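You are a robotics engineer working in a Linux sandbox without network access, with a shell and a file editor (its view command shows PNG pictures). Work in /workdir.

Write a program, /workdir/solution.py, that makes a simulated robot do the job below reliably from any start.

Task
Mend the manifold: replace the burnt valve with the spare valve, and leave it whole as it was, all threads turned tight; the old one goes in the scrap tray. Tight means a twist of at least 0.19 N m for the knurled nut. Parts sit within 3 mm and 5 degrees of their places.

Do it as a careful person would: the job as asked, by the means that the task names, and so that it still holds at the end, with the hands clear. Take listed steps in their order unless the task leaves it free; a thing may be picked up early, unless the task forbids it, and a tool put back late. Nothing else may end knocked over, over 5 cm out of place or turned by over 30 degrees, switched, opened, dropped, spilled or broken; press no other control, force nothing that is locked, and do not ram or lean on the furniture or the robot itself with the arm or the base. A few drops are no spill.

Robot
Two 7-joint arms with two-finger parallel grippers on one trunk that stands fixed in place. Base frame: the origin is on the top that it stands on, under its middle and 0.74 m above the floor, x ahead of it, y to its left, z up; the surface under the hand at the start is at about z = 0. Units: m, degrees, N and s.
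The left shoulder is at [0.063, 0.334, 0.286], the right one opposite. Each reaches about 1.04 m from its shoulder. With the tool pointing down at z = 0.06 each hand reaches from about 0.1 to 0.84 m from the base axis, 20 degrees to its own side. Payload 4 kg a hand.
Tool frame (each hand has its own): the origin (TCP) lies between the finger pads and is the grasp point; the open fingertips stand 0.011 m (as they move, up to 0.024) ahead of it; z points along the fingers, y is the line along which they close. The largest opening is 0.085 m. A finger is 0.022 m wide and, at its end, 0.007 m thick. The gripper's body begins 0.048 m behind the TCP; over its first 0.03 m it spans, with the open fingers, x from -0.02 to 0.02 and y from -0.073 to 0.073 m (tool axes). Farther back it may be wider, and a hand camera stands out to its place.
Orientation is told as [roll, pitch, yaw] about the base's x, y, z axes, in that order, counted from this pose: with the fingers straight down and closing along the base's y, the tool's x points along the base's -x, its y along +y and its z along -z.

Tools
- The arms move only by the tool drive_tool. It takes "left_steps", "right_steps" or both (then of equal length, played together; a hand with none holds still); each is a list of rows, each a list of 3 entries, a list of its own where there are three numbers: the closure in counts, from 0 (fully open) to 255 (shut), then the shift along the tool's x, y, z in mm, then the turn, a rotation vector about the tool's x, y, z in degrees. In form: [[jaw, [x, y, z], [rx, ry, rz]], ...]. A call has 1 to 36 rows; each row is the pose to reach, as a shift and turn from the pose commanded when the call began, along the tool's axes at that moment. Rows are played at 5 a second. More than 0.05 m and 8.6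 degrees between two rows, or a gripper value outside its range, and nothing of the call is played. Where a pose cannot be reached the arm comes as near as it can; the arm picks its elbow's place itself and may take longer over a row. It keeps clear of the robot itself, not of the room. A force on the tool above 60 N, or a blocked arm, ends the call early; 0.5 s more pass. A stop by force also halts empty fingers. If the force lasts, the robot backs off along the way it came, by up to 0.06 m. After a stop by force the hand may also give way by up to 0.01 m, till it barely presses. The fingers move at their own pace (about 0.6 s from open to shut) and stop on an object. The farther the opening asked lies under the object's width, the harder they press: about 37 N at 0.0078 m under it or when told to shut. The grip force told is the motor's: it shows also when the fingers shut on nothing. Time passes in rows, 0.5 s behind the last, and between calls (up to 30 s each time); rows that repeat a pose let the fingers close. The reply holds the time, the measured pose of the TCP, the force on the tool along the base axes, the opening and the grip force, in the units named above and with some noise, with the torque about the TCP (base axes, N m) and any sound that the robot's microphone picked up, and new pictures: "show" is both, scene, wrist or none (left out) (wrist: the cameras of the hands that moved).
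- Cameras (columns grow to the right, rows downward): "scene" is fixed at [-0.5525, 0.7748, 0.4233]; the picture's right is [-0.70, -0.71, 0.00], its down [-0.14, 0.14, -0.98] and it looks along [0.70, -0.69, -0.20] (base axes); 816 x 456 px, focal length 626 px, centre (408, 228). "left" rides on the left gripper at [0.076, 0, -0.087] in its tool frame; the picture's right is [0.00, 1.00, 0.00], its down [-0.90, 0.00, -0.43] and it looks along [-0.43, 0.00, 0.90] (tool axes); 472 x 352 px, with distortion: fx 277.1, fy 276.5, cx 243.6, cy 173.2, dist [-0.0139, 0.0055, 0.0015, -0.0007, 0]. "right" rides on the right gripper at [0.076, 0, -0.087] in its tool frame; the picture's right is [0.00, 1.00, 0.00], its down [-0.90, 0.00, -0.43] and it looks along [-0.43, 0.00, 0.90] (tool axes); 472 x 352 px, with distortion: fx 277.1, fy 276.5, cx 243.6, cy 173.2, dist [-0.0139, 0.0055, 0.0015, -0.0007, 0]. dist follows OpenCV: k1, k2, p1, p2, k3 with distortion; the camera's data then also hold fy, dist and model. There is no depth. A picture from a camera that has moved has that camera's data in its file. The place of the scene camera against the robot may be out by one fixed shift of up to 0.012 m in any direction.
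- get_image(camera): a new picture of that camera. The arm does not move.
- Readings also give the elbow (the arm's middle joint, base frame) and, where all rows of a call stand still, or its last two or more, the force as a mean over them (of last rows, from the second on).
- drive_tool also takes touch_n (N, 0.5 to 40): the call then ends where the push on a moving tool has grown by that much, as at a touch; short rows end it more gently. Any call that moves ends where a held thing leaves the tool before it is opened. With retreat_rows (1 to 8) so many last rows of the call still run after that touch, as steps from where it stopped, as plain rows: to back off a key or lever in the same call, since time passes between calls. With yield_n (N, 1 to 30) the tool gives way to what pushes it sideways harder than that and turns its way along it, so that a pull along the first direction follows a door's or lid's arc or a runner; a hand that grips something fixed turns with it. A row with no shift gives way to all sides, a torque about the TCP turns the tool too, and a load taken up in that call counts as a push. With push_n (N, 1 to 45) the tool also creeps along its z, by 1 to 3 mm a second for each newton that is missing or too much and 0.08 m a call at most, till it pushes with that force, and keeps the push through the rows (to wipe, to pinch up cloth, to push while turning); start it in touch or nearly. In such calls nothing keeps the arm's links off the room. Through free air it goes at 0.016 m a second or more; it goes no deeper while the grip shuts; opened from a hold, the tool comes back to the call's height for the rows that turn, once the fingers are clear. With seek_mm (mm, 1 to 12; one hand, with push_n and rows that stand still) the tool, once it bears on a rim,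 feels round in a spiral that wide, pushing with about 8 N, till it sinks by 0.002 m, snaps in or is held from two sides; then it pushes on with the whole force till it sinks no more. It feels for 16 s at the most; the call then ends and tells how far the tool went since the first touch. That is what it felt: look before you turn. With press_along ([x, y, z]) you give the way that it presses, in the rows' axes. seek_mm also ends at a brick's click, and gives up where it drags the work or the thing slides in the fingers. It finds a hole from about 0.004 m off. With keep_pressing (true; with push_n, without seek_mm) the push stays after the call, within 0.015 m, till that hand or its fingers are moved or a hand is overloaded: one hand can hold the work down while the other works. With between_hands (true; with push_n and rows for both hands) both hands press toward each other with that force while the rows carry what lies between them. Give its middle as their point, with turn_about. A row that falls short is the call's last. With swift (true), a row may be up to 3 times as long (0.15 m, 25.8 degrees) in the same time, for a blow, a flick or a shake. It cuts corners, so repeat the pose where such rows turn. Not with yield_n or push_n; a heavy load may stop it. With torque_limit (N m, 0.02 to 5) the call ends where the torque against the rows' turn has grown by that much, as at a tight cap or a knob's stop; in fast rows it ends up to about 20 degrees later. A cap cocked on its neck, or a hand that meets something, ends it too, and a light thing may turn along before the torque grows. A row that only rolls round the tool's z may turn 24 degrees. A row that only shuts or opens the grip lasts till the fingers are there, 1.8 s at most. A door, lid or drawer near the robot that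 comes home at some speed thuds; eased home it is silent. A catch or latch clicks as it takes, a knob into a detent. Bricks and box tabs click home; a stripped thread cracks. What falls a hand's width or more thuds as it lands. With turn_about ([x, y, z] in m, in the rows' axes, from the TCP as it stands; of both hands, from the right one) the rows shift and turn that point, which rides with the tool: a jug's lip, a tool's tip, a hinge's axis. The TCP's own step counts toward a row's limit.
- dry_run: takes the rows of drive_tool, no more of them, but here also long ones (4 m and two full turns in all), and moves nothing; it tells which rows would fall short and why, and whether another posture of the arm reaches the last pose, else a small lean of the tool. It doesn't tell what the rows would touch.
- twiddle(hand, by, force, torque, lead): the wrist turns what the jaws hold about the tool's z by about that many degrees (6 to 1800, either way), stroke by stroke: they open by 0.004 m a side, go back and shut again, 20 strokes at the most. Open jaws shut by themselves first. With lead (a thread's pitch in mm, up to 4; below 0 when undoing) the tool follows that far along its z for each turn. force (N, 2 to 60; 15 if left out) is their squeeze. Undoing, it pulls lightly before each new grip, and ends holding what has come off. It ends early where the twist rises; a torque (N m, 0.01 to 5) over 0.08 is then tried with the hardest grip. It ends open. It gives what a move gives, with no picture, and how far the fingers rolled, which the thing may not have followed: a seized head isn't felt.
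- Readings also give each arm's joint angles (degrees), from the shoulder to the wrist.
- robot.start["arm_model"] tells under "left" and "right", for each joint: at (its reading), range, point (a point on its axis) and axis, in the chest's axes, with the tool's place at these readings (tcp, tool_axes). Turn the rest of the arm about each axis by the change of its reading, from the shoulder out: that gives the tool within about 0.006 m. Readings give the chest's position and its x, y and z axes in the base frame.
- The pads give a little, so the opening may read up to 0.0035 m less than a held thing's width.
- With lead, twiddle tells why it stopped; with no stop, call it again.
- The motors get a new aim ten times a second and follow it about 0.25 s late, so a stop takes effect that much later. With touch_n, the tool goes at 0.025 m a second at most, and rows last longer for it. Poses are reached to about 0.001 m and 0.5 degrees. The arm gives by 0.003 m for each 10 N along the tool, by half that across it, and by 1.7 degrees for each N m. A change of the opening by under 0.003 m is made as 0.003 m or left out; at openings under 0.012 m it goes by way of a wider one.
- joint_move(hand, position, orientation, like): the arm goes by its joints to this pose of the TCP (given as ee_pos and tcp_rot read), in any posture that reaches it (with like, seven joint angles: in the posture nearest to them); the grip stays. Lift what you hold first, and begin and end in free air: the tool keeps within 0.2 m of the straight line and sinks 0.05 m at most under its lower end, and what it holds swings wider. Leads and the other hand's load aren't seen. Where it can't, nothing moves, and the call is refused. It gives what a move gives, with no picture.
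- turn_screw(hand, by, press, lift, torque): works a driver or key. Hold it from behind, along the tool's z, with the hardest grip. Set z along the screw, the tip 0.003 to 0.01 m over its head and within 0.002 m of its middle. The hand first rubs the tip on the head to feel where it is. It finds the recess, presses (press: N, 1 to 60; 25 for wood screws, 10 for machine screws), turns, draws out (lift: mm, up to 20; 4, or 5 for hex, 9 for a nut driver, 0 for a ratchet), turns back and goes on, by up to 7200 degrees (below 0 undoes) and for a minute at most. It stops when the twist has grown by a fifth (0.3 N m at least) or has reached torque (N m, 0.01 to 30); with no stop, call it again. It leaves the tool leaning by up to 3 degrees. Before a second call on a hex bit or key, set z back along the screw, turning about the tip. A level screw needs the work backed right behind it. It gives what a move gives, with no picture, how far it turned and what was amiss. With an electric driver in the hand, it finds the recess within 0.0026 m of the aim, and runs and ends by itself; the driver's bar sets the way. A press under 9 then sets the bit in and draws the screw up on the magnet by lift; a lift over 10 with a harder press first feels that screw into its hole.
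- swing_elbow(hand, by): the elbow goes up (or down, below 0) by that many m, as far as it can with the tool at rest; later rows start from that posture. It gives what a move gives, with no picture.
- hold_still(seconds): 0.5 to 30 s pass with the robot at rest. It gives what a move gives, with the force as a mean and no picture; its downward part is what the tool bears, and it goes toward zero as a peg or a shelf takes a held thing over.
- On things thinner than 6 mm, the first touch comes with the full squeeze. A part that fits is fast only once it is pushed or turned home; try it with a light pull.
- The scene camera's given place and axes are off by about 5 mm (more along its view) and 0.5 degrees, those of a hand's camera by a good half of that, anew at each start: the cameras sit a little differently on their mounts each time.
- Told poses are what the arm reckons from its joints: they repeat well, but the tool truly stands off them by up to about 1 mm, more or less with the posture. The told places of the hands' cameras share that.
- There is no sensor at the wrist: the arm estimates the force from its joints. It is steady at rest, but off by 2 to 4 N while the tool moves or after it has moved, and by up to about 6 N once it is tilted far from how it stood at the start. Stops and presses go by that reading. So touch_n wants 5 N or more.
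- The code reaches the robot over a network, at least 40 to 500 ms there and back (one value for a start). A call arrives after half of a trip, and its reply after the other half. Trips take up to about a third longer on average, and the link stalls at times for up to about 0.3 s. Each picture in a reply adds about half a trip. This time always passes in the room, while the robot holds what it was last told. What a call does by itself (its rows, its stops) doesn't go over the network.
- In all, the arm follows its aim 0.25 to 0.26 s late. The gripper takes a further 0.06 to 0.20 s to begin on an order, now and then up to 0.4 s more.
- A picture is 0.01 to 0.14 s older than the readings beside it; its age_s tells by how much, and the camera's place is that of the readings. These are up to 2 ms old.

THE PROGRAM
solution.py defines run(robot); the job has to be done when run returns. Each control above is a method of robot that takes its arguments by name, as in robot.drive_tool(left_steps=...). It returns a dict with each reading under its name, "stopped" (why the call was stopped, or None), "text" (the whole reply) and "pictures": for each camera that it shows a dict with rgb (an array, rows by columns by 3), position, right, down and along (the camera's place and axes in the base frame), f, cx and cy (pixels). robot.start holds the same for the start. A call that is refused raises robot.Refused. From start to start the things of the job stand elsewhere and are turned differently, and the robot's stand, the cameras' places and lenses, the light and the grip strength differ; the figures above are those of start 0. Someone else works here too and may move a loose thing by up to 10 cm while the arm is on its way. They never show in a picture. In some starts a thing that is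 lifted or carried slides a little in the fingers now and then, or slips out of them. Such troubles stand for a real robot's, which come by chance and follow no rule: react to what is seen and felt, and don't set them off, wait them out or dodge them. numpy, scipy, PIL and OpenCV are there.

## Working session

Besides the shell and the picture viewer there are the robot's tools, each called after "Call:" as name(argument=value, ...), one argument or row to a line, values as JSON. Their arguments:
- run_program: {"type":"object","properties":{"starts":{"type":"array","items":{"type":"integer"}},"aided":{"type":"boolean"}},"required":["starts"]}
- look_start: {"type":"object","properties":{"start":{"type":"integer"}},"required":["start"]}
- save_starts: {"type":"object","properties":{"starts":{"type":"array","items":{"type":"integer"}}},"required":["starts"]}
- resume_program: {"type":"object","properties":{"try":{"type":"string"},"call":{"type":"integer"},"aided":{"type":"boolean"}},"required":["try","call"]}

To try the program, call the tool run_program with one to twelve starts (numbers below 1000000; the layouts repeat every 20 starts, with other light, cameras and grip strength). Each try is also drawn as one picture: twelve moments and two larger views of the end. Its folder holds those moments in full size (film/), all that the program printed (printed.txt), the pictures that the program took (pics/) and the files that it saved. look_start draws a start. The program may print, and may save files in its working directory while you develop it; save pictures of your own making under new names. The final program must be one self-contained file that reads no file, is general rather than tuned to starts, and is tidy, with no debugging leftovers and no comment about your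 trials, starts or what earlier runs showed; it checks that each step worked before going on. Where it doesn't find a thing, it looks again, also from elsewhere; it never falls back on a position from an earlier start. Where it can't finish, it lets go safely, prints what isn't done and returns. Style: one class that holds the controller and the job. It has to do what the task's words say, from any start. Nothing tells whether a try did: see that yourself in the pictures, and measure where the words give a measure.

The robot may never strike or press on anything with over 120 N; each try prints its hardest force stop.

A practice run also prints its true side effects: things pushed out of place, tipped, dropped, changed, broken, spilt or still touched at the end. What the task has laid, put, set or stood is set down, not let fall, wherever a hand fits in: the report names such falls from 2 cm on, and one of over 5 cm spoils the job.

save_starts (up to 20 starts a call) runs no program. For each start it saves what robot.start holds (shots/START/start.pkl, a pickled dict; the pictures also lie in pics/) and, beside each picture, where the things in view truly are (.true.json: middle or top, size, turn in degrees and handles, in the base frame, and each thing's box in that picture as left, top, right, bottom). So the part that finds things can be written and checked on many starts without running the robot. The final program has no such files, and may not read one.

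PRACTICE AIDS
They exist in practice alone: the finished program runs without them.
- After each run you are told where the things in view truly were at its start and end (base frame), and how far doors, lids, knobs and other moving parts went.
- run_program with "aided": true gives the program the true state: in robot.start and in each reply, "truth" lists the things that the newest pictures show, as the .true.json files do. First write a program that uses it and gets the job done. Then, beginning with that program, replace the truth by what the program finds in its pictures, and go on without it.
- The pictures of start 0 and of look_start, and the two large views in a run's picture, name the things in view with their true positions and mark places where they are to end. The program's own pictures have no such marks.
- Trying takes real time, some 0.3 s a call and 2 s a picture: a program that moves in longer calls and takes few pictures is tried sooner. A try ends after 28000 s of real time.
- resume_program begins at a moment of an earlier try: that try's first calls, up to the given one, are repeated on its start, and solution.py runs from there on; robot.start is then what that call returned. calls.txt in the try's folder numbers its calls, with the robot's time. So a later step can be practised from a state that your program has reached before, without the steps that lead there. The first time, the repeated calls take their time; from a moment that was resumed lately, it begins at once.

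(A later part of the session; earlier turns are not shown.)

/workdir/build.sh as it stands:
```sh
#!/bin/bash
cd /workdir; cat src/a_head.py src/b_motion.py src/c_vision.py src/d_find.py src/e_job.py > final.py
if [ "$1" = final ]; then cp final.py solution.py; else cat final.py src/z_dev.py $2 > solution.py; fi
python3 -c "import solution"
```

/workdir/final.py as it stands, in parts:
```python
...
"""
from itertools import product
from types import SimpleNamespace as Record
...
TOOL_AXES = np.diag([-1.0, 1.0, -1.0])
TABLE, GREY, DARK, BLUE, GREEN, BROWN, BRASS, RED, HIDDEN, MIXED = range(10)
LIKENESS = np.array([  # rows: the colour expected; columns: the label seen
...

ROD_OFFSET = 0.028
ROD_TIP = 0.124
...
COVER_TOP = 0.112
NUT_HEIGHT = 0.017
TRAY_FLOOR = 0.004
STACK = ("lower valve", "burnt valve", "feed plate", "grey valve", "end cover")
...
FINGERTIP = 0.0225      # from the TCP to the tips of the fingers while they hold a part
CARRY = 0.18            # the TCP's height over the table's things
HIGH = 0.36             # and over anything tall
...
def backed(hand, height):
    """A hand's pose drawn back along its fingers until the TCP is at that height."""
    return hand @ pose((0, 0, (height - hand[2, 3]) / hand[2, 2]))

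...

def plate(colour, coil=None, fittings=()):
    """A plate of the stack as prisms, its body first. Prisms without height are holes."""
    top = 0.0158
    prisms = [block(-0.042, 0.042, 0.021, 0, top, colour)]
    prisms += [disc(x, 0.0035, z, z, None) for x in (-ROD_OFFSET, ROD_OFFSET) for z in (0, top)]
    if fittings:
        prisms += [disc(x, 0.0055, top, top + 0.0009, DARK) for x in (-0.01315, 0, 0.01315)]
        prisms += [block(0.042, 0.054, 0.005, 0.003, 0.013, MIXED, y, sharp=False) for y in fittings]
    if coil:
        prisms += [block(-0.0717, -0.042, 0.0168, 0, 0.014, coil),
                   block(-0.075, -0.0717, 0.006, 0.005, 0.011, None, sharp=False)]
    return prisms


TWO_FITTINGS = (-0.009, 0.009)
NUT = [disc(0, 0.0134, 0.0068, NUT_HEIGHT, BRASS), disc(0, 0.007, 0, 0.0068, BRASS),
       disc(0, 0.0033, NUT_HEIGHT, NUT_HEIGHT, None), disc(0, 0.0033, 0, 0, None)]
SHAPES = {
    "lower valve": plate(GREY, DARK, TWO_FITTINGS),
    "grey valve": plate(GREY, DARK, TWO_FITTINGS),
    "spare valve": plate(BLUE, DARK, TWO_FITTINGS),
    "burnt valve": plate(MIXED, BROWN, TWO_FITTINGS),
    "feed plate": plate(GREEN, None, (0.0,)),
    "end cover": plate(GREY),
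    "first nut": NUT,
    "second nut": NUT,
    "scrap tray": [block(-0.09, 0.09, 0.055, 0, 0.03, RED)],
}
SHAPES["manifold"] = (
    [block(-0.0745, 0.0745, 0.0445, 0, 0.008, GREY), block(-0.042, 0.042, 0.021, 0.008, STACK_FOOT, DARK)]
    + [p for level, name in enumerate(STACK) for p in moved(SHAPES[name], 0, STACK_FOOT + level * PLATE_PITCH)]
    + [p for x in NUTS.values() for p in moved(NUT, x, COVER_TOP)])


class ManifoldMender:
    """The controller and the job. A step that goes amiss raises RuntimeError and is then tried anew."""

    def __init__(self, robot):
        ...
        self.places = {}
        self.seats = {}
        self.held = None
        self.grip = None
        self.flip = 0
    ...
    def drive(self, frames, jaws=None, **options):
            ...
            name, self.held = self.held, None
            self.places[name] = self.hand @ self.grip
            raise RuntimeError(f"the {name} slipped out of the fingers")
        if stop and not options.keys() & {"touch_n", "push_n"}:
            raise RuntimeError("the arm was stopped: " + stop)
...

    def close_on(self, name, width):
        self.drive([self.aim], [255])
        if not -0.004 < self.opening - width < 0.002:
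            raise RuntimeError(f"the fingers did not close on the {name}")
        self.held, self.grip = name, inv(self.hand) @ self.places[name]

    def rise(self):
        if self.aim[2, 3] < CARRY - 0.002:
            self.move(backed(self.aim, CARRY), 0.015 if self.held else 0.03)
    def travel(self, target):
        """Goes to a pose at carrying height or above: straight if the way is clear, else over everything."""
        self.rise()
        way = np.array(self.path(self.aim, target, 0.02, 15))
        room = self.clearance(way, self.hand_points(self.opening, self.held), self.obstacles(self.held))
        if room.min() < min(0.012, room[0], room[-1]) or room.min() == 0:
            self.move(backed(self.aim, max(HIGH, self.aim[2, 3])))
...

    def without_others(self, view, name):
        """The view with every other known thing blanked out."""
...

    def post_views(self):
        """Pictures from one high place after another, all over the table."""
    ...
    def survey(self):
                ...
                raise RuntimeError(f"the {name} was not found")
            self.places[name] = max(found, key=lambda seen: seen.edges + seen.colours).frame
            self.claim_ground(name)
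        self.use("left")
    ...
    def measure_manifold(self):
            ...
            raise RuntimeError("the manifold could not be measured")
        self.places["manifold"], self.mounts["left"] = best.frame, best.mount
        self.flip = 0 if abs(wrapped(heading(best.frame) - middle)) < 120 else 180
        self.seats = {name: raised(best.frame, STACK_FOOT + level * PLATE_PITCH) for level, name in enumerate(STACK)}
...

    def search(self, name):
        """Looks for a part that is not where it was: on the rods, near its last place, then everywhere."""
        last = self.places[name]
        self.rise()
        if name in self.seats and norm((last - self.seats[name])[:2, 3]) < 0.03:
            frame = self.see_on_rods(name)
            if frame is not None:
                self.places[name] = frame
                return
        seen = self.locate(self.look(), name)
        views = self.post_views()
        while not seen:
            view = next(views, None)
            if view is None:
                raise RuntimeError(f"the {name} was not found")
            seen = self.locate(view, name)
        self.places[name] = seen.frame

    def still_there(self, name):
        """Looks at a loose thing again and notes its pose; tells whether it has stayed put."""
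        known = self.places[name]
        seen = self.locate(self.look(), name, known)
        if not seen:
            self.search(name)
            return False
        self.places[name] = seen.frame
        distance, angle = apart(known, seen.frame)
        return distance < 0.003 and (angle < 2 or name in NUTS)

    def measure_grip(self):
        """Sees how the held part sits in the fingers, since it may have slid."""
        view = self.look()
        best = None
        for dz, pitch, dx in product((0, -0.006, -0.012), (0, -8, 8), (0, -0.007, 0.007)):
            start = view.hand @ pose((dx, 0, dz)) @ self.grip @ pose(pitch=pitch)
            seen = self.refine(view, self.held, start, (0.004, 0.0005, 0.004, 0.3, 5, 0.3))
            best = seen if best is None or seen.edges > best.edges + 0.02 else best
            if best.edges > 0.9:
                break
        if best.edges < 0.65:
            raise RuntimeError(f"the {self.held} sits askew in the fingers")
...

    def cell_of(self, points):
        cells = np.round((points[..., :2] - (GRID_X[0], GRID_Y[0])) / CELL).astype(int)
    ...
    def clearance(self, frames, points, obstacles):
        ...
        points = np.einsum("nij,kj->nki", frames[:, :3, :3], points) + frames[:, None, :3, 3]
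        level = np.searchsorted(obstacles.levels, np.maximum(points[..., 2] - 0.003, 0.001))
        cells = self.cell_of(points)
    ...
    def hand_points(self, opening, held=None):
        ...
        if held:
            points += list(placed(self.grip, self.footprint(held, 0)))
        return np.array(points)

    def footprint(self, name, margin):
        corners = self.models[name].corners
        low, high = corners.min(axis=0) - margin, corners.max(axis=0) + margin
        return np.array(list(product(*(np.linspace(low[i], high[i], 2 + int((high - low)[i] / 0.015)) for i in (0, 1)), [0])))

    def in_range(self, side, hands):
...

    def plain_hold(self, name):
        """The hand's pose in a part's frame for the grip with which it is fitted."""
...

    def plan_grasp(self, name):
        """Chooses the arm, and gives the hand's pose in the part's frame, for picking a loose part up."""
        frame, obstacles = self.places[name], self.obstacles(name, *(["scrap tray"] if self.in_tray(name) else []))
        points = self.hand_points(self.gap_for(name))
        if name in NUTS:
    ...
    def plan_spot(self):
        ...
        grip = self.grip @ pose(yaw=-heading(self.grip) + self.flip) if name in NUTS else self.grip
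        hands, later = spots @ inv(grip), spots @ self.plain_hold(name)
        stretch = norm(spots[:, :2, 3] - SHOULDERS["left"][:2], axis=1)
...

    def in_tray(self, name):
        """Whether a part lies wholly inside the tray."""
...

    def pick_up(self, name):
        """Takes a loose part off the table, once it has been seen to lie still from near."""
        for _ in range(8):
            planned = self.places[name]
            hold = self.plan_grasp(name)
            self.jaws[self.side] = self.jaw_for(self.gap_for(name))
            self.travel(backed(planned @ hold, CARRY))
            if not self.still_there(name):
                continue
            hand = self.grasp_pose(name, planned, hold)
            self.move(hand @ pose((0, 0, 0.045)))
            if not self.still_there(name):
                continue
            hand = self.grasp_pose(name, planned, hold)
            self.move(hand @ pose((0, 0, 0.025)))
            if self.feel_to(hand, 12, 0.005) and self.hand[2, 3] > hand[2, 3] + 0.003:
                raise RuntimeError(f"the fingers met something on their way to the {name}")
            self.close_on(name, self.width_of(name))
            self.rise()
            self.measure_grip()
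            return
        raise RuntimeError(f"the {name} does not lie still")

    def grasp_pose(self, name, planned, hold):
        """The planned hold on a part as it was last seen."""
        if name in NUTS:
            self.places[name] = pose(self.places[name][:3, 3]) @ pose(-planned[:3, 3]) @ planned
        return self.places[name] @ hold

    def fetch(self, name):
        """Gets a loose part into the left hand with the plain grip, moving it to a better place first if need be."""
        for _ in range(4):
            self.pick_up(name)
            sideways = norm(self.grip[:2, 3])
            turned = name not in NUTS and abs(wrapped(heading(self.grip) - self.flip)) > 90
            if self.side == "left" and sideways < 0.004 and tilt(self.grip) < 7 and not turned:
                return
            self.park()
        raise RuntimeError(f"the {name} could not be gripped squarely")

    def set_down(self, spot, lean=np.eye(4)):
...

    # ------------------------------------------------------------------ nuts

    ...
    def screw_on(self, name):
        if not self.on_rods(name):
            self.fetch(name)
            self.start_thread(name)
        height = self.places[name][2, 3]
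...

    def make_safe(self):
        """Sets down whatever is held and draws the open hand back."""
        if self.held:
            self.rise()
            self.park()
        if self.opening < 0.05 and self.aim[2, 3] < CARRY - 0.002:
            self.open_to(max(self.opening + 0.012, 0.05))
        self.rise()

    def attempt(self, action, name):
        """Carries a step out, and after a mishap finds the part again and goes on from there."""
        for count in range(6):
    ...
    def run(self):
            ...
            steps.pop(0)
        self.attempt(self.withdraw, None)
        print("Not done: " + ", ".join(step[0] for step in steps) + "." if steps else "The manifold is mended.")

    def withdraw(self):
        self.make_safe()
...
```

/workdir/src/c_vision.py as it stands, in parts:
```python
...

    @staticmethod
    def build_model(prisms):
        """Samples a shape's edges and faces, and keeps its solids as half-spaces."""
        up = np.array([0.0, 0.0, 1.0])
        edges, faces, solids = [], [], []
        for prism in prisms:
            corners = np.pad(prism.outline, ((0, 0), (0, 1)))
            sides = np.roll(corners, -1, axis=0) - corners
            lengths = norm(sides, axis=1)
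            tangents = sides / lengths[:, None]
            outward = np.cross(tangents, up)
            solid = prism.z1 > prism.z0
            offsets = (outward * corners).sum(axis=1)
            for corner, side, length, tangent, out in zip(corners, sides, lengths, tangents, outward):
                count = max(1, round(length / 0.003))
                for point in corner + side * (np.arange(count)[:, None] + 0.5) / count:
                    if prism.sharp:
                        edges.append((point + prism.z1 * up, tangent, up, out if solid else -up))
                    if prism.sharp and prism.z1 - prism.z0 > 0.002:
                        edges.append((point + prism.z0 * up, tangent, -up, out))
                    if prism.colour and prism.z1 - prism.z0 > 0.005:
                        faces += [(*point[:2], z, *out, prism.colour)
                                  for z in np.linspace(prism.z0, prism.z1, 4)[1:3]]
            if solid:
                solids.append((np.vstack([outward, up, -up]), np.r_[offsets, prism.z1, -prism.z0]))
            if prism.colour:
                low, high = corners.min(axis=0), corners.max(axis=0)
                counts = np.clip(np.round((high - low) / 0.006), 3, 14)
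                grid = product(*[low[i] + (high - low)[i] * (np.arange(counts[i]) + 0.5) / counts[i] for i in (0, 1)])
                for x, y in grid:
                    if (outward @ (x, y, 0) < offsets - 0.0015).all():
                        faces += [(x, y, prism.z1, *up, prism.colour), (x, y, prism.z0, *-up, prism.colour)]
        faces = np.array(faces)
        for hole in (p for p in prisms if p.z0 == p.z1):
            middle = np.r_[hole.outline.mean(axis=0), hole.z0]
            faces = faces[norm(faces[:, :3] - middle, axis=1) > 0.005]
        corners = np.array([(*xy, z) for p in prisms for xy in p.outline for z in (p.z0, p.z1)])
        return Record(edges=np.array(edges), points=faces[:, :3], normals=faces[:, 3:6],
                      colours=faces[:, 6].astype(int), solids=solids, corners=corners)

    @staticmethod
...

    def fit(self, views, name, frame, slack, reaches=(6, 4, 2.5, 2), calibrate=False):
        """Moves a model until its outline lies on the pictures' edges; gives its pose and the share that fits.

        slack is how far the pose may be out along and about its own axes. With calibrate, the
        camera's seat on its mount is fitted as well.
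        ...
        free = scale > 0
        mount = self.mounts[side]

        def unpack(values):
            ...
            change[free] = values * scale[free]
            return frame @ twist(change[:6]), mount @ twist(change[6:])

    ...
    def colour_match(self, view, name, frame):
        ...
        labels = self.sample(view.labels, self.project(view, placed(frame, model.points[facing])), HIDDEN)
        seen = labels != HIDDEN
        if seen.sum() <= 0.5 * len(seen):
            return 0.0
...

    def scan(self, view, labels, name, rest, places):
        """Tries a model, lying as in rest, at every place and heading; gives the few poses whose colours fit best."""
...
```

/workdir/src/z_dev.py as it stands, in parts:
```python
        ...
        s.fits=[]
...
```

```bash
cd /workdir && mkdir -p old && cp -r src old/src010 && python3 - <<'EOF'
def sub(path,pairs):
    s=open(path).read()
    for a,b in pairs:
        assert s.count(a)==1,(path,s.count(a),a[:60])
        s=s.replace(a,b)
    open(path,'w').write(s)
def cut(path,a,b,new):
    s=open(path).read(); i=s.index(a); j=s.index(b,i) if b else len(s)
    open(path,'w').write(s[:i]+new+s[j:])
A='src/a_head.py'
cut(A,'TABLE, GREY','ROD_OFFSET =','''TABLE, GREY, DARK, BLUE, GREEN, BROWN, BRASS, RED, HIDDEN, KNOWN = range(10)
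MIXED = 8
LIKENESS = np.array([  # rows: the colour expected; columns: the label seen
    [1.0, 0.1, 0.2, 0.0, 0.0, 0.5, 0.0, 0.7, 0.6, 1.0],
    [0.0, 1.0, 0.3, 0.0, 0.0, 0.0, 0.0, 0.0, 0.4, 0.4],
    [0.0, 0.3, 1.0, 0.1, 0.1, 0.3, 0.0, 0.0, 0.4, 0.4],
    [0.0, 0.0, 0.2, 1.0, 0.0, 0.0, 0.0, 0.0, 0.4, 0.4],
    [0.0, 0.0, 0.2, 0.0, 1.0, 0.0, 0.0, 0.0, 0.4, 0.4],
    [0.0, 0.0, 0.4, 0.0, 0.0, 1.0, 0.7, 0.2, 0.4, 0.4],
    [0.0, 0.0, 0.1, 0.0, 0.0, 0.5, 1.0, 0.0, 0.4, 0.4],
    [0.0, 0.0, 0.1, 0.0, 0.0, 0.2, 0.0, 1.0, 0.4, 0.4],
    [0.0, 0.9, 0.9, 1.0, 0.3, 1.0, 0.9, 0.1, 0.4, 0.4]])

''')
sub(A,[("NUT_HEIGHT = 0.017\n",""),
('''    """A hand's pose drawn back along its fingers until the TCP is at that height."""
    return hand @ pose((0, 0, (height - hand[2, 3]) / hand[2, 2]))''','''    """A hand's pose drawn up, and back as far as it leans, until the TCP is at that height."""
    return pose(np.r_[hand[:2, 2], 1] * (height - hand[2, 3])) @ hand''')])
cut(A,'def plate(','SHAPES = {','''def plate(colour, coil=None, fittings=()):
    """A plate of the stack as prisms, its body first. Prisms without height are holes."""
    foot, top = (0.001, 0.017) if fittings else (0, 0.0156)
    prisms = [block(-0.042, 0.042, 0.021, foot, top, colour)]
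    prisms += [disc(x, 0.00355, z, z, None) for x in (-ROD_OFFSET, ROD_OFFSET) for z in (foot, top)]
    if fittings:
        prisms += [disc(x, 0.0056, top, top + 0.0007, DARK) for x in (-0.0132, 0, 0.0132)]
        prisms += [block(-0.019, 0.019, 0.006, 0, foot, None, sharp=False)]
        prisms += [block(0.042, 0.054, 0.005, 0.004, 0.014, MIXED, y, sharp=False) for y in fittings]
    if coil:
        prisms += [block(-0.0717, -0.042, 0.0168, 0.0016, 0.0151, coil),
                   block(-0.075, -0.0717, 0.006, 0.005, 0.011, None, sharp=False)]
    return prisms


def corners_of(prisms):
    return np.array([(*xy, z) for prism in prisms for xy in prism.outline for z in (prism.z0, prism.z1)])


def lying(name, turn):
    """A thing's pose when it lies at the origin, turned over by that angle: a nut about y, a plate about x."""
    frame = pose(pitch=turn) @ pose((0, 0, -0.0118)) if name in NUTS else pose(roll=turn) @ pose((0, 0, -0.0085))
    return raised(frame, -placed(frame, corners_of(SHAPES[name]))[:, 2].min())


def turned_over(name, frame):
    """The quarter turn by which a part in that pose lies turned over."""
    return max(QUARTER_TURNS, key=lambda turn: lying(name, turn)[2, :3] @ frame[2, :3])


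QUARTER_TURNS = (0, 180, 90, -90)
TWO_FITTINGS = (-0.009, 0.009)
NUT = [disc(0, 0.0134, 0.0066, 0.0169, BRASS), disc(0, 0.007, 0, 0.0066, BRASS),
       disc(0, 0.0033, 0.0169, 0.0169, None), disc(0, 0.0033, 0, 0, None)]
FOOT = [block(-0.0737, 0.0737, 0.044, 0, 0.009, GREY), block(-0.042, 0.042, 0.021, 0.009, STACK_FOOT, DARK)]
''')
cut(A,'''    "scrap tray": [''',None,'''    "scrap tray": [block(-0.09, 0.09, 0.055, 0, 0.03, RED)],
    "foot": FOOT + [disc(x, 0.003, STACK_FOOT, ROD_TIP, GREY) for x in NUTS.values()],
}
SHAPES["manifold"] = (
    FOOT + [p for level, name in enumerate(STACK) for p in moved(SHAPES[name], 0, STACK_FOOT + level * PLATE_PITCH)]
    + [p for x in NUTS.values() for p in moved(NUT, x, COVER_TOP)])


''')
B='src/b_motion.py'
sub(B,[("        self.seats = {}\n","        self.seats = {}\n        self.fallen = set()\n"),
("            self.places[name] = self.hand @ self.grip\n","            self.places[name] = self.hand @ self.grip\n            self.fallen.add(name)\n"),
("""    def close_on(self, name, width):
        self.drive([self.aim], [255])
        if not -0.004 < self.opening - width < 0.002:
            raise RuntimeError(f"the fingers did not close on the {name}")
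        self.held, self.grip = name, inv(self.hand) @ self.places[name]
""","""    def close_on(self, name, width):
        self.drive([self.aim], [255])
        if not -0.004 < self.opening - width < 0.002:
            raise RuntimeError(f"the fingers did not close on the {name}")
        self.held, self.grip = name, inv(self.hand) @ self.places[name]
        if name in NUTS:
            self.grip = self.grip @ pose(yaw=heading(inv(self.grip)))
""")])
C='src/c_vision.py'
sub(C,[("        corners = np.array([(*xy, z) for p in prisms for xy in p.outline for z in (p.z0, p.z1)])\n",""),
("solids=solids, corners=corners)","solids=solids, corners=corners_of(prisms))"),
("def fit(self, views, name, frame, slack, reaches=(6, 4, 2.5, 2), calibrate=False):","def fit(self, views, name, frame, slack, reaches, axes=np.eye(4), calibrate=False):"),
("slack is how far the pose may be out along and about its own axes.","slack is how far the pose may be out along and about the axes given."),
("        mount = self.mounts[side]\n","        mount, into_frame = self.mounts[side], axes[:3, :3].T @ frame[:3, :3]\n"),
("return frame @ twist(change[:6]), mount","return frame @ twist((change[:6].reshape(2, 3) @ into_frame).ravel()), mount"),
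("        seen = labels != HIDDEN\n","        seen = labels < HIDDEN\n")])
cut(C,'    def scan(',None,'''    @staticmethod
    def surround(corners):
        """Points on the table all round a thing that lies at the origin."""
        low, high = corners.min(axis=0) - 0.01, corners.max(axis=0) + 0.01
        return np.array([(x, y, 0.006) for x, y in product(*np.linspace(low[:2], high[:2], 8).T)
                         if x in (low[0], high[0]) or y in (low[1], high[1])])

    def scan(self, view, name, turn, places):
        """Tries a model at every place and heading; gives the few poses whose colours fit best."""
        model, rest = self.models[name], lying(name, turn)
        on_top = (model.normals @ rest[2, :3] > 0.7) & self.unobstructed(model, model.points, 9 * rest[2, :3])
        corners = placed(rest, model.corners)
        on_top &= placed(rest, model.points)[:, 2] > corners[:, 2].max() - 0.04
        points, colours = placed(rest, model.points[on_top]), model.colours[on_top]
        common = np.flatnonzero(np.bincount(colours) > 0.15 * len(colours))
        radius = 0.7 * np.abs(points[:, :2]).max(axis=0).min()
        ring = np.array([(radius * np.cos(a), radius * np.sin(a), points[:, 2].max()) for a in np.arange(6) * np.pi / 3])
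        middles = self.sample(view.labels, self.project(view, places[:, None] + ring), HIDDEN)
        places = places[LIKENESS[common].max(axis=0)[middles].mean(axis=1) > 0.6]
        if not len(places):
            return []
        stride, rim = 1 + len(points) // 120, self.surround(corners)
        points, colours = np.vstack([points[::stride], rim]), np.r_[colours[::stride], [TABLE] * len(rim)]
        yaws = np.arange(0, 1 if name in NUTS and turn in (0, 180) else 360, 10)
        scores = np.array([self.agreement(self.sample(
            view.labels, self.project(view, places[:, None] + placed(pose(yaw=yaw), points)), HIDDEN), colours)
            for yaw in yaws])
        best = []
        while len(best) < 3 and scores.max() > 0.6:
            row, column = np.unravel_index(scores.argmax(), scores.shape)
            best.append(pose(places[column], yaws[row]) @ rest)
            scores[np.ix_(np.abs(wrapped(yaws - yaws[row])) < 45, norm(places - places[column], axis=1) < 0.02)] = 0
        return best

    def refine(self, view, name, frame, slack, axes=np.eye(4)):
        """Fits a pose that is within about 6 mm; gives it with how well edges and colours bear it out."""
        reach = np.clip(0.006 * view.lens["f"] / norm(self.eye(view, frame)), 4, 14)
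        frame, edges = self.fit([view], name, frame, slack, (reach, 0.6 * reach, max(2, 0.3 * reach), 2), axes)
        colours = self.colour_match(view, name, frame)
        return Record(frame=frame, edges=edges, colours=colours, score=edges + colours)
''')
D='src/d_find.py'
cut(D,'    def without_others(','    def post_views(','''    def solids(self, *ignored):
        """The solid pieces of all known things but these, each with its corners in the base frame."""
        things = {**self.places, **({self.held: self.hand @ self.grip} if self.held else {})}
        return [Record(name=name, colour=prism.colour, corners=placed(frame, corners_of([prism])))
                for name, frame in things.items() if name not in ignored
                for prism in SHAPES[name] if prism.z1 - prism.z0 > 0.002]

    def without_others(self, view, name):
        """The view with what the other known things account for marked as such."""
        labels = view.labels.copy()
        for solid in self.solids(name):
            hull = cv2.convexHull(np.round(self.project(view, solid.corners)).astype(np.int32))
            patch = cv2.dilate(cv2.fillConvexPoly(np.zeros_like(labels), hull, 1), np.ones((5, 5), np.uint8)) > 0
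            fitting = LIKENESS[solid.colour or MIXED] > 0.45
            fitting[[GREY, DARK]] |= solid.colour != RED
            labels[patch & fitting[labels]] = KNOWN
        return Record(**{**vars(view), "labels": labels})

    def locate(self, view, name, near=None):
        """The best sighting of a loose thing, or None. A part that has fallen may lie any way up."""
        view, fallen = self.without_others(view, name), name in self.fallen
        margin = 0.02 if name in NUTS else 0.085
        allowed = cv2.distanceTransform(np.uint8(~self.ground), cv2.DIST_L2, 5) * CELL < margin
        if near is not None:
            allowed &= norm(self.cells[..., :2] - near[:2, 3], axis=2) < 0.13
        places = self.cells + fallen * self.relief(name)[..., None] * (0, 0, 1)
        turns = QUARTER_TURNS[:3 if name in NUTS else 4] if fallen else (0,)
        guesses = [] if near is None else [near]
        guesses += [frame for turn in turns for frame in self.scan(view, name, turn, places[allowed])]
        best = None
        for guess in guesses:
            spin = 0 if name in NUTS and abs(guess[2, 2]) > 0.7 else 8
            seen = self.refine(view, name, guess, (0.006, 0.006, 0, 0, 0, spin))
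            if fallen and seen.edges < 0.85:
                propped = self.refine(view, name, seen.frame, (0.006, 0.006, 0.004, 8, 8, spin))
                seen = propped if propped.edges > seen.edges + 0.12 else seen
            seen.score += 0.06 * (guess is near) + 0.02 * (guess[2, 2] > 0.7)
            if seen.edges > 0.6 and seen.colours > 0.65 and (best is None or seen.score > best.score):
                best = seen
        known = self.places.get(name)
        if best and known is not None and name in ("end cover", "scrap tray"):
            if best.frame[:3, 0] @ known[:3, 0] < 0:
                best.frame = best.frame @ pose(yaw=180)
        return best

''')
sub(D,[("self.places[name] = max(found, key=lambda seen: seen.edges + seen.colours).frame","self.places[name] = max(found, key=lambda seen: seen.score).frame"),
('''        self.places["manifold"], self.mounts["left"] = best.frame, best.mount
''','''        del self.places["manifold"]
        self.places["foot"], self.mounts["left"] = best.frame, best.mount
'''),
("key=lambda seen: seen.edges + seen.colours)\n        good","key=lambda seen: seen.score)\n        good")])
cut(D,'    def search(','    def cell_of(','''    def search(self, name):
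        """Looks for a thing that is not where it was: on the rods, from where the hand is, then from all over."""
        self.rise()
        if name in self.seats and norm((self.places[name] - self.seats[name])[:2, 3]) < 0.03:
            frame = self.see_on_rods(name)
            if frame is not None:
                self.places[name] = frame
                return
        found = []
        for count, view in enumerate(chain([self.look()], self.post_views())):
            found += filter(None, [self.locate(view, name)])
            best = max(found, key=lambda seen: seen.score, default=None)
            if best and (best.score > 1.8 or count >= 5):
                break
        if not found:
            if name in self.seats:
                self.fallen.add(name)
            raise RuntimeError(f"the {name} was not found")
        self.places[name] = best.frame

    def still_there(self, name):
        """Looks at a loose thing again and notes its pose; tells whether it has stayed put."""
        known = self.places[name]
        seen = self.locate(self.look(), name, known)
        if not seen:
            self.search(name)
            return False
        self.places[name] = seen.frame
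        distance, angle = apart(known, seen.frame)
        return distance < 0.003 and angle < 3

    def measure_grip(self):
        """Sees how the held part sits in the fingers, since it may have slid; tells whether that was made out."""
        view = self.look()
        tips, best = view.hand @ pose((0, 0, -0.015)), None
        for dz, pitch, dx in product((0, -0.006, -0.012), (0, -8, 8), (0, -0.007, 0.007)):
            start = tips @ pose((dx, 0, dz), pitch=pitch) @ inv(tips) @ view.hand @ self.grip
            seen = self.refine(view, self.held, start, (0.004, 0.0005, 0.004, 0.3, 5, 0.3), view.hand)
            best = seen if best is None or seen.edges > best.edges + 0.04 else best
            if best.edges > 0.87:
                break
        if best.edges > 0.65:
            self.grip = inv(view.hand) @ best.frame
        return best.edges > 0.65

    # ------------------------------------------------------------------ room for the hand

    def relief(self, *ignored):
        """A map of the height of all known things but these."""
        heights = np.zeros(self.ground.shape)
        for solid in self.solids(*ignored):
            hull = cv2.convexHull(self.cell_of(solid.corners)[:, ::-1].astype(np.int32))
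            patch = np.zeros_like(heights)
            cv2.fillConvexPoly(patch, hull, solid.corners[:, 2].max())
            if solid.name == "scrap tray":
                patch[cv2.erode(patch, np.ones((5, 5))) > 0] = TRAY_FLOOR
            heights = np.maximum(heights, patch.round(3))
        return heights

    def obstacles(self, *ignored):
        """For each height that things have, a map of the distance to what is at least that high."""
        unknown = cv2.morphologyEx(np.uint8(self.ground), cv2.MORPH_CLOSE, np.ones((3, 3))) == 0
        heights = np.where(unknown, 0.29, self.relief(*ignored))
        levels = np.unique(heights)
        maps = [cv2.distanceTransform(np.uint8(heights < level), cv2.DIST_L2, 5) * CELL for level in levels]
        return Record(levels=levels, maps=np.array(maps + [np.ones_like(maps[0])]))

''')
sub(D,[("points[..., 2] - 0.003, 0.001","points[..., 2] - 0.002, 0.001"),
("""            points += list(placed(self.grip, self.footprint(held, 0)))""","""            points += list(placed(self.grip, self.outline(held, 0)))"""),
("""    def footprint(self, name, margin):
        corners = self.models[name].corners
        low, high = corners.min(axis=0) - margin, corners.max(axis=0) + margin
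        return np.array(list(product(*(np.linspace(low[i], high[i], 2 + int((high - low)[i] / 0.015)) for i in (0, 1)), [0])))
""","""    def outline(self, name, margin):
        \"\"\"Points all through the box that holds a thing with that margin.\"\"\"
        corners = self.models[name].corners
        low, high = corners.min(axis=0) - margin, corners.max(axis=0) + margin
        return np.array(list(product(*(np.linspace(a, b, 2 + int((b - a) / 0.02)) for a, b in zip(low, high)))))
""")])
cut(D,'    def plan_grasp(',None,'''    def holds(self, name):
        """Groups of hand poses, in a loose part's frame, with which it can be taken: the better first."""
        over = turned_over(name, self.places[name])
        rest = lying(name, over)
        turns, shifts, height = (self.flip, self.flip + 180), (0,), 0.004
        if name in NUTS and over in (0, 180):
            ahead = heading(self.places["foot"]) - heading(self.places[name] @ inv(rest))
            turns = ahead + np.array(sorted(range(-150, 181, 30), key=abs))
        elif name not in NUTS:
            shifts = (0.02, -0.02, 0) if over == 180 else (0, 0.02, -0.02)
            height = 0.022 if abs(over) == 90 else height

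        def hold(lean, shift, turn, along=0.0, height=height):
            tips = (along, 0, height + 0.011 * abs(np.sin(np.radians(lean))))
            return inv(rest) @ pose((shift, 0, 0), turn) @ pose(tips, pitch=lean) @ pose((0, 0, FINGERTIP))

        groups = [[hold(*choice) for choice in product(leans, shifts, turns)]
                  for leans in ((0, 12, -12), (22, -22, 30, -30, 42))]
        if name in NUTS and over == 180:
            groups.insert(0, [hold(60, 0, turn, -0.0055, 0.002) for turn in turns])
        elif name in NUTS and over:
            groups.insert(0, [hold(-30, 0, 90 + over, 0, 0.002), hold(60, 0, 90 - over, -0.004, 0.002)])
        return [np.array(group) for group in groups]

    def plan_grasp(self, name):
        """Chooses the arm, and gives the hand's pose in the part's frame, for picking a loose part up."""
        frame, obstacles = self.places[name], self.obstacles(name)
        points = self.hand_points(self.width_of(name, frame) + SPREAD)
        for needed, holds, side in product((0.008, 0.001), self.holds(name), SHOULDERS):
            hands = frame @ holds
            ways = [hands, hands @ pose((0, 0, 0.045))] + [[backed(hand, z) for hand in hands] for z in (0.12, CARRY)]
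            room = np.min([self.clearance(np.array(way), points, obstacles) for way in ways], axis=0)
            usable = self.in_range(side, hands) & (room >= needed)
            if usable.any():
                self.use(side)
                index = self.first_reachable(hands[usable], 12)
                if index is not None:
                    return holds[usable][index]
        raise RuntimeError(f"the {name} lies where no hand can get at it")

    def best_rest(self):
        """The way up, as near to upright as the grip allows, in which the held part can be set down."""
        turns = (0, 90, -90, 180) if self.held in NUTS else (0, 50, -50, 180)
        points = placed(inv(self.grip), self.hand_points(self.opening))
        lowest = [min(placed(lying(self.held, turn), points)[:, 2].min(), -0.006) for turn in turns]
        return lying(self.held, turns[np.argmax(lowest)])

    def plan_spot(self):
        """A free place near the manifold for the held part, where the left hand can take it up again."""
        name, foot, rest = self.held, self.places["foot"], self.best_rest()
        obstacles = self.obstacles(name)
        places = self.cells[::3, ::3][self.ground[::3, ::3]]
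        places = places[norm(places - foot[:3, 3], axis=1) < 0.42]
        choices = np.arange(-180, 180, 30) if name in NUTS else np.arange(-120, 121, 30)
        turns = np.repeat(choices, len(places))
        spots = np.repeat([pose(yaw=heading(foot) + turn) for turn in choices], len(places), axis=0)
        spots[:, :3, 3] = np.tile(places, (len(choices), 1))
        hands, later = spots @ rest @ inv(self.grip), spots @ self.plain_hold()
        if name in NUTS and tilt(rest) > 45:
            later = spots @ pose(yaw=180 * (rest[0, 2] < -0.7), pitch=60) @ pose((0, 0, 0.035))
        stretch = norm(spots[:, :2, 3] - SHOULDERS["left"][:2], axis=1)
        usable = self.in_range(self.side, hands) & self.in_range("left", later) & (stretch > 0.27) & (stretch < 0.67)
        spots, hands, later, turns = spots[usable], hands[usable], later[usable], turns[usable]
        points = self.hand_points(self.opening + SPREAD)
        room = np.min([self.clearance(spots, self.outline(name, 0.02) * (1, 1, 0), obstacles),
                       self.clearance(later, points, obstacles), self.clearance(hands, points, obstacles),
                       self.clearance(hands @ pose((0, 0, 0.1)), points, obstacles)], axis=0)
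        cost = norm(spots[:, :3, 3] - foot[:3, 3], axis=1) + 0.0005 * np.abs(turns) - 8 * np.minimum(room, 0.025)
        order = [index for index in np.argsort(cost) if room[index] > 0.008]
        index = self.first_reachable(hands[order], 15)
        if index is None:
            raise RuntimeError(f"there is no room to set the {name} down")
        return spots[order[index]] @ rest
''')
sub(D,[("def plain_hold(self, name):","def plain_hold(self):")])
sub(A,[("from itertools import product","from itertools import chain, product"),("CARRY = 0.18 ","SPREAD = 0.016          # how much wider than a part the fingers open to take it\nCARRY = 0.18 ")])
E='src/e_job.py'
cut(E,'    @staticmethod\n    def width_of','    def in_tray','''    @staticmethod
    def width_of(name, frame=np.eye(4)):
        """How far apart the fingers are on a part that they took from above in that pose."""
        if name in NUTS:
            return 0.027
        return 0.0165 if abs(turned_over(name, frame)) == 90 else 0.042

''')
cut(E,'    def pick_up(','    # ------------------------------------------------------------------ nuts','''    def pick_up(self, name):
        """Takes a loose part, once it has been seen to lie still from near; tells whether its grip is known."""
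        for _ in range(8):
            hold, width = self.plan_grasp(name), self.width_of(name, self.places[name])
            self.jaws[self.side] = self.jaw_for(width + SPREAD)
            self.travel(backed(self.places[name] @ hold, CARRY))
            if not self.still_there(name):
                continue
            self.move(self.places[name] @ hold @ pose((0, 0, 0.045)))
            if not self.still_there(name):
                continue
            hand = self.places[name] @ hold
            self.move(hand @ pose((0, 0, 0.025)))
            if self.feel_to(hand, 12, 0.005) and apart(self.hand, hand)[0] > 0.004:
                raise RuntimeError(f"the fingers met something on their way to the {name}")
            self.close_on(name, width)
            self.rise()
            return self.measure_grip()
        raise RuntimeError(f"the {name} does not lie still")

    def fetch(self, name):
        """Gets a loose part into the left hand with the plain grip, first moving or righting it if need be."""
        for _ in range(7):
            known = self.pick_up(name)
            offset = norm(self.grip[:2, 3])
            turned = name not in NUTS and abs(wrapped(heading(self.grip) - self.flip)) > 90
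            if known and self.side == "left" and offset < 0.004 and tilt(self.grip) < 7 and not turned:
                return
            if known and name not in NUTS and tilt(self.grip) > 160 and offset > 0.012:
                self.hand_over()
            self.park()
        raise RuntimeError(f"the {name} could not be gripped squarely")

    def hand_over(self):
        """Turns the held plate over by passing it to the other hand, which takes it from its far face."""
        name, giver, width = self.held, self.side, self.width_of(self.held)
        taker = next(side for side in SHOULDERS if side != giver)
        self.travel(backed(self.aim, HIGH))
        self.move(pose((0.38, 0, HIGH), 90 if giver == "left" else 270, 90))
        if not self.measure_grip():
            raise RuntimeError(f"the {name} sits askew in the fingers")
        part = self.places[name] = self.hand @ self.grip
        free_end = -np.sign(inv(self.grip)[0, 3]) * 0.02
        face = lying(name, 0 if tilt(self.grip) > 90 else 180)
        hand = max((part @ inv(face) @ pose((free_end, 0, FINGERTIP + 0.004), turn) for turn in (0, 180)),
                   key=lambda hand: -hand[2, 0])
        grip, self.held, self.side = self.grip, None, taker
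        try:
            self.jaws[taker] = self.jaw_for(width + SPREAD)
            self.move(hand @ pose((0, 0, 0.07)))
            self.feel_to(hand, 12, 0.005)
            self.close_on(name, width)
        except RuntimeError:
            self.open_to(width + SPREAD)
            self.move(hand @ pose((0, 0, 0.07)))
            self.use(giver)
            self.held, self.grip = name, grip
            raise
        self.side = giver
        self.open_to(width + SPREAD)
        self.move(self.aim @ pose((0, 0, 0.08)), 0.02)
        self.use(taker)
        self.held = name

    def set_down(self, spot, lean=np.eye(4)):
        """Lowers the held part until the surface bears it, and lets go."""
        name, corners = self.held, self.models[self.held].corners
        self.travel(backed(spot @ lean @ inv(self.grip), CARRY))
        self.move(raised(spot @ lean @ inv(self.grip), 0.04))
        known = self.measure_grip()
        hand = spot @ lean @ inv(self.grip)
        self.move(raised(hand, 0.025))
        for force in (6, 10):
            self.feel_to(raised(hand, -0.007), force, 0.005)
            if placed(self.hand @ self.grip, corners)[:, 2].min() < placed(spot, corners)[:, 2].min() + 0.007:
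                break
        else:
            if known:
                self.ground[tuple(self.cell_of(placed(spot, self.outline(name, 0.002))).T)] = False
                raise RuntimeError(f"something is in the way under the {name}")
        if not known or tilt(spot) > 5:
            self.fallen.add(name)
        self.open_to(self.opening + 0.012)
        self.places[name] = spot
        self.move(self.aim @ pose((0, 0, 0.05)), 0.02)

    def park(self):
        name = self.held
        self.set_down(self.plan_spot())
        self.places[name] = self.settled(name)
        self.still_there(name)
        self.rise()

    def settled(self, name):
        """The pose in which a part that was let go is expected to lie."""
        frame = self.places[name]
        if name in NUTS and turned_over(name, frame) in (0, 180):
            return pose((*frame[:2, 3], 0)) @ lying(name, turned_over(name, frame))
        if name not in NUTS and 40 < tilt(frame) < 60:
            return pose((*frame[:2, 3], 0), np.degrees(np.arctan2(frame[1, 0], frame[0, 0])))
        return frame

''')
s=open(E).read()
s=s.replace("self.gap_for(name)","self.width_of(name) + SPREAD").replace("self.plain_hold(name)","self.plain_hold()")
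open(E,'w').write(s)
sub(E,[("""            self.measure_grip()
            self.move(hover @ inv(self.grip))""","""            if not self.measure_grip() or tilt(self.grip) > 12:
                raise RuntimeError(f"the {self.held} sits askew in the fingers")
            self.move(hover @ inv(self.grip))"""),
("""            self.pick_up(name)
        self.sight_tray()""","""            self.fetch(name)
        self.sight_tray()"""),
("""        self.still_there(name)
        self.rise()
        self.still_there("scrap tray")""","""        self.rise()
        self.fallen.add(name)
        self.still_there(name)
        self.still_there("scrap tray")""")])
cut(E,'    def make_safe(','    def attempt(','''    def make_safe(self):
        """Sets down whatever is held and draws the open hand back."""
        if self.held:
            self.rise()
            self.park()
        if self.aim[2, 3] < CARRY - 0.002:
            self.open_to(self.opening + 0.012)
            self.rise()
        self.open_to(0.07)

''')
sub(E,[("""        self.attempt(self.withdraw, None)
""","""        if not self.attempt(self.withdraw, None) and self.held:
            self.let_down()
"""),("""    def withdraw(self):""","""    def let_down(self):
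        \"\"\"Lowers the held part onto whatever is beneath it, lets go and draws the hand back.\"\"\"
        self.feel_to(raised(self.aim, FINGERTIP - self.aim[2, 3]), 8, 0.012)
        self.open_to(self.opening + 0.012)
        self.drive(self.path(self.aim, backed(self.aim, HIGH)))

    def withdraw(self):""")])
sub('src/z_dev.py',[("s.places['manifold']","s.places['foot']"),("        try: super().measure_grip()","        try: return super().measure_grip()"),
("mine=placed(T,np.array([off,0,c[0]['size'][2]/2]))","mine=placed(T,np.array([off,0,0.0085 if n!='scrap tray' else 0.015]))")])
EOF
./build.sh; grep -n '"manifold"' final.py
```

```text
166:SHAPES["manifold"] = (
663:        sightings = {name: [] for name in ("manifold", "scrap tray", "spare valve")}
684:        rough = self.places["manifold"]
694:            frame, edges = self.fit(views, "manifold", rough @ pose(yaw=turn), (0.005, 0.005, 0, 0, 0, 4),
696:            colours = np.mean([self.colour_match(view, "manifold", frame) for view in views])
702:        del self.places["manifold"]
```

```bash
cd /workdir && cat > x1.py <<'EOF'

def xrun(s):
    for a in (s.unfold_arms,s.survey,s.measure_manifold): s.attempt(a,None)
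    n='spare valve'
    s.attempt(s.make_ready,n)
    def flip(n):
        h=s.holds
        s.holds=lambda n:[g[2:6] for g in h(n)[:1]]
        s.pick_up(n); del s.holds
        s.hand_over(); s.measure_grip(); s.park()
    s.attempt(flip,n)
    s.attempt(s.fetch,n); s.park()
    n='first nut'
    s.attempt(s.unscrew,n)
    def over(n):
        s.fallen.add(n)
        for k,(lean,turn,along) in enumerate(((-30,0,0),(60,0,-0.004))):
            pass
        s.fetch(n)
        s.travel(pose((0.3,-0.25,CARRY),150)); s.drive([s.aim],[100]); s.drive([s.aim],[255])
    try: over(n)
    except RuntimeError as e: print(e)
    s.make_safe(); s.search(n)
    s.attempt(s.fetch,n); s.park(); s.withdraw()
Dev.run=xrun
EOF
./build.sh dev x1.py
```

```text
(no output)
```

Call:
run_program(
  starts=[2,3,17],
  aided=true,
)

```text
start 2: the program crashed; ended at 336 s after 191 calls; force stops 0; side effects: none; picture: runs/011_start2/film.png
truly, at the start (base frame, m): grey valve middle [0.24, -0.161, 0.037], turned -90.0 degrees; spare valve middle [0.224, -0.343, 0.009], turned -28.0 degrees; feed plate middle [0.24, -0.144, 0.07], turned -90.0 degrees; grey valve middle [0.24, -0.161, 0.087], turned -90.0 degrees; end cover middle [0.24, -0.15, 0.104], turned -90.0 degrees; knurled nut middle [0.24, -0.122, 0.12], turned -90.0 degrees; knurled nut middle [0.24, -0.178, 0.12], turned -90.0 degrees; burnt valve middle [0.24, -0.161, 0.053], turned -90.0 degrees; scrap tray top [0.27, 0.1, 0.004], turned -90.0 degrees; valve leaflet middle [0.533, -0.007, 0.133], turned -91.0 degrees; scrap tray middle [0.27, 0.1, 0.015], turned -90.0 degrees
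truly, at the end (base frame, m): grey valve middle [0.24, -0.161, 0.037], turned -90.0 degrees; spare valve middle [0.381, -0.024, 0.065], turned 95.0 degrees; feed plate middle [0.24, -0.144, 0.07], turned -90.0 degrees; grey valve middle [0.24, -0.161, 0.087], turned -90.0 degrees; end cover middle [0.24, -0.15, 0.104], turned -90.0 degrees; knurled nut middle [0.24, -0.122, 0.12], turned -90.0 degrees; knurled nut middle [0.24, -0.178, 0.12], turned -90.0 degrees; burnt valve middle [0.24, -0.161, 0.053], turned -90.0 degrees; scrap tray top [0.27, 0.1, 0.004], turned -90.0 degrees; valve leaflet middle [0.533, -0.007, 0.133], turned -91.0 degrees; scrap tray middle [0.27, 0.1, 0.015], turned -90.0 degrees
48 94.1 Setback: the hand did not get where it was sent.
115 195.0 Setback: the hand did not get where it was sent.
140 236.3 Setback: the spare valve slipped out of the fingers.
143 240.0 Setback: the spare valve lies where no hand can get at it.
159 269.3 Setback: the spare valve lies where no hand can get at it.
175 303.1 Setback: the spare valve lies where no hand can get at it.
191 336.0 Setback: the spare valve lies where no hand can get at it.
Traceback (most recent call last):
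  File "solution.py", line 1379, in run
    try: d.run()
         ~~~~~^^
  File "solution.py", line 1393, in xrun
    s.attempt(s.fetch,n); s.park()
                          ~~~~~~^^
  File "solution.py", line 1023, in park
    self.set_down(self.plan_spot())
                  ~~~~~~~~~~~~~~^^
  File "solution.py", line 1370, in plan_spot
    o=super().plan_spot(*a); s.robot.say('   SPOT',s.held,fmt(o)); return o
  File "solution.py", line 896, in plan_spot
    name, foot, rest = self.held, self.places["foot"], self.best_rest()
                                                       ~~~~~~~~~~~~~~^^
  File "solution.py", line 891, in best_rest
    lowest = [min(placed(lying(self.held, turn), points)[:, 2].min(), -0.006) for turn in turns]
                         ~~~~~^^^^^^^^^^^^^^^^^
  File "solution.py", line 141, in lying
    return raised(frame, -placed(frame, corners_of(SHAPES[name]))[:, 2].min())
                                                   ~~~~~~^^^^^^
KeyError: None

start 3: the program crashed; ended at 232 s after 129 calls; force stops 0; side effects: valve new is still touched; picture: runs/011_start3/film.png
truly, at the start (base frame, m): grey valve middle [0.19, -0.061, 0.037], turned -90.0 degrees; spare valve middle [0.288, -0.257, 0.009], turned -108.0 degrees; feed plate middle [0.19, -0.044, 0.07], turned -90.0 degrees; grey valve middle [0.19, -0.061, 0.087], turned -90.0 degrees; end cover middle [0.19, -0.05, 0.104], turned -90.0 degrees; knurled nut middle [0.19, -0.022, 0.12], turned -90.0 degrees; knurled nut middle [0.19, -0.078, 0.12], turned -90.0 degrees; burnt valve middle [0.19, -0.061, 0.053], turned -90.0 degrees; scrap tray top [0.22, 0.2, 0.004], turned -90.0 degrees; valve leaflet middle [0.473, 0.071, 0.133], turned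 -86.0 degrees; scrap tray middle [0.22, 0.2, 0.015], turned -90.0 degrees
truly, at the end (base frame, m): grey valve middle [0.19, -0.061, 0.037], turned -90.0 degrees; spare valve middle [0.38, -0.018, 0.391], turned 14.0 degrees; feed plate middle [0.19, -0.044, 0.07], turned -90.0 degrees; grey valve middle [0.19, -0.061, 0.087], turned -90.0 degrees; end cover middle [0.19, -0.05, 0.104], turned -90.0 degrees; knurled nut middle [0.19, -0.022, 0.12], turned -90.0 degrees; knurled nut middle [0.19, -0.078, 0.12], turned -90.0 degrees; burnt valve middle [0.19, -0.061, 0.053], turned -90.0 degrees; scrap tray top [0.22, 0.2, 0.004], turned -90.0 degrees; valve leaflet middle [0.473, 0.071, 0.133], turned -86.0 degrees; scrap tray middle [0.22, 0.2, 0.015], turned -90.0 degrees
104 194.1 Setback: the hand did not get where it was sent.
109 201.2 Setback: the hand did not get where it was sent.
114 209.6 Setback: the hand did not get where it was sent.
119 217.3 Setback: the hand did not get where it was sent.
124 224.3 Setback: the hand did not get where it was sent.
129 232.4 Setback: the hand did not get where it was sent.
Traceback (most recent call last):
  File "solution.py", line 1379, in run
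    try: d.run()
         ~~~~~^^
  File "solution.py", line 1393, in xrun
    s.attempt(s.fetch,n); s.park()
                          ~~~~~~^^
  File "solution.py", line 1023, in park
    self.set_down(self.plan_spot())
                  ~~~~~~~~~~~~~~^^
  File "solution.py", line 1370, in plan_spot
    o=super().plan_spot(*a); s.robot.say('   SPOT',s.held,fmt(o)); return o
  File "solution.py", line 896, in plan_spot
    name, foot, rest = self.held, self.places["foot"], self.best_rest()
                                                       ~~~~~~~~~~~~~~^^
  File "solution.py", line 891, in best_rest
    lowest = [min(placed(lying(self.held, turn), points)[:, 2].min(), -0.006) for turn in turns]
                         ~~~~~^^^^^^^^^^^^^^^^^
  File "solution.py", line 141, in lying
    return raised(frame, -placed(frame, corners_of(SHAPES[name]))[:, 2].min())
                                                   ~~~~~~^^^^^^
KeyError: None

start 17: the program crashed; ended at 156 s after 233 calls; force stops 0; side effects: valve new is still touched; picture: runs/011_start17/film.png
truly, at the start (base frame, m): grey valve middle [0.24, 0.039, 0.037], turned -90.0 degrees; spare valve middle [0.156, -0.162, 0.009], turned -15.0 degrees; feed plate middle [0.24, 0.056, 0.07], turned -90.0 degrees; grey valve middle [0.24, 0.039, 0.087], turned -90.0 degrees; end cover middle [0.24, 0.05, 0.104], turned -90.0 degrees; knurled nut middle [0.24, 0.078, 0.12], turned -90.0 degrees; knurled nut middle [0.24, 0.022, 0.12], turned -90.0 degrees; burnt valve middle [0.24, 0.039, 0.053], turned -90.0 degrees; scrap tray top [0.27, 0.3, 0.004], turned -90.0 degrees; valve leaflet middle [0.589, 0.149, 0.133], turned -103.0 degrees; scrap tray middle [0.27, 0.3,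 0.015], turned -90.0 degrees
truly, at the end (base frame, m): grey valve middle [0.24, 0.039, 0.037], turned -90.0 degrees; spare valve middle [0.382, -0.017, 0.388], turned 112.0 degrees; feed plate middle [0.24, 0.056, 0.07], turned -90.0 degrees; grey valve middle [0.24, 0.039, 0.087], turned -90.0 degrees; end cover middle [0.24, 0.05, 0.104], turned -90.0 degrees; knurled nut middle [0.24, 0.078, 0.12], turned -90.0 degrees; knurled nut middle [0.24, 0.022, 0.12], turned -90.0 degrees; burnt valve middle [0.24, 0.039, 0.053], turned -90.0 degrees; scrap tray top [0.27, 0.3, 0.004], turned -90.0 degrees; scrap tray middle [0.27, 0.3, 0.015], turned -90.0 degrees; valve leaflet middle [0.589, 0.149, 0.133], turned -103.0 degrees
68 117.5 Setback: there is no room to set the spare valve down.
83 117.5 Setback: there is no room to set the spare valve down.
98 117.5 Setback: there is no room to set the spare valve down.
113 117.5 Setback: there is no room to set the spare valve down.
128 117.5 Setback: there is no room to set the spare valve down.
143 117.5 Setback: there is no room to set the spare valve down.
143 117.5 Setback: the spare valve lies where no hand can get at it.
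158 117.5 Setback: there is no room to set the spare valve down.
173 117.5 Setback: there is no room to set the spare valve down.
188 117.5 Setback: there is no room to set the spare valve down.
203 117.5 Setback: there is no room to set the spare valve down.
218 117.5 Setback: there is no room to set the spare valve down.
Traceback (most recent call last):
  File "solution.py", line 1379, in run
    try: d.run()
         ~~~~~^^
  File "solution.py", line 1393, in xrun
    s.attempt(s.fetch,n); s.park()
                          ~~~~~~^^
  File "solution.py", line 1023, in park
    self.set_down(self.plan_spot())
                  ~~~~~~~~~~~~~~^^
  File "solution.py", line 1370, in plan_spot
    o=super().plan_spot(*a); s.robot.say('   SPOT',s.held,fmt(o)); return o
  File "solution.py", line 918, in plan_spot
    raise RuntimeError(f"there is no room to set the {name} down")
RuntimeError: there is no room to set the spare valve down
```

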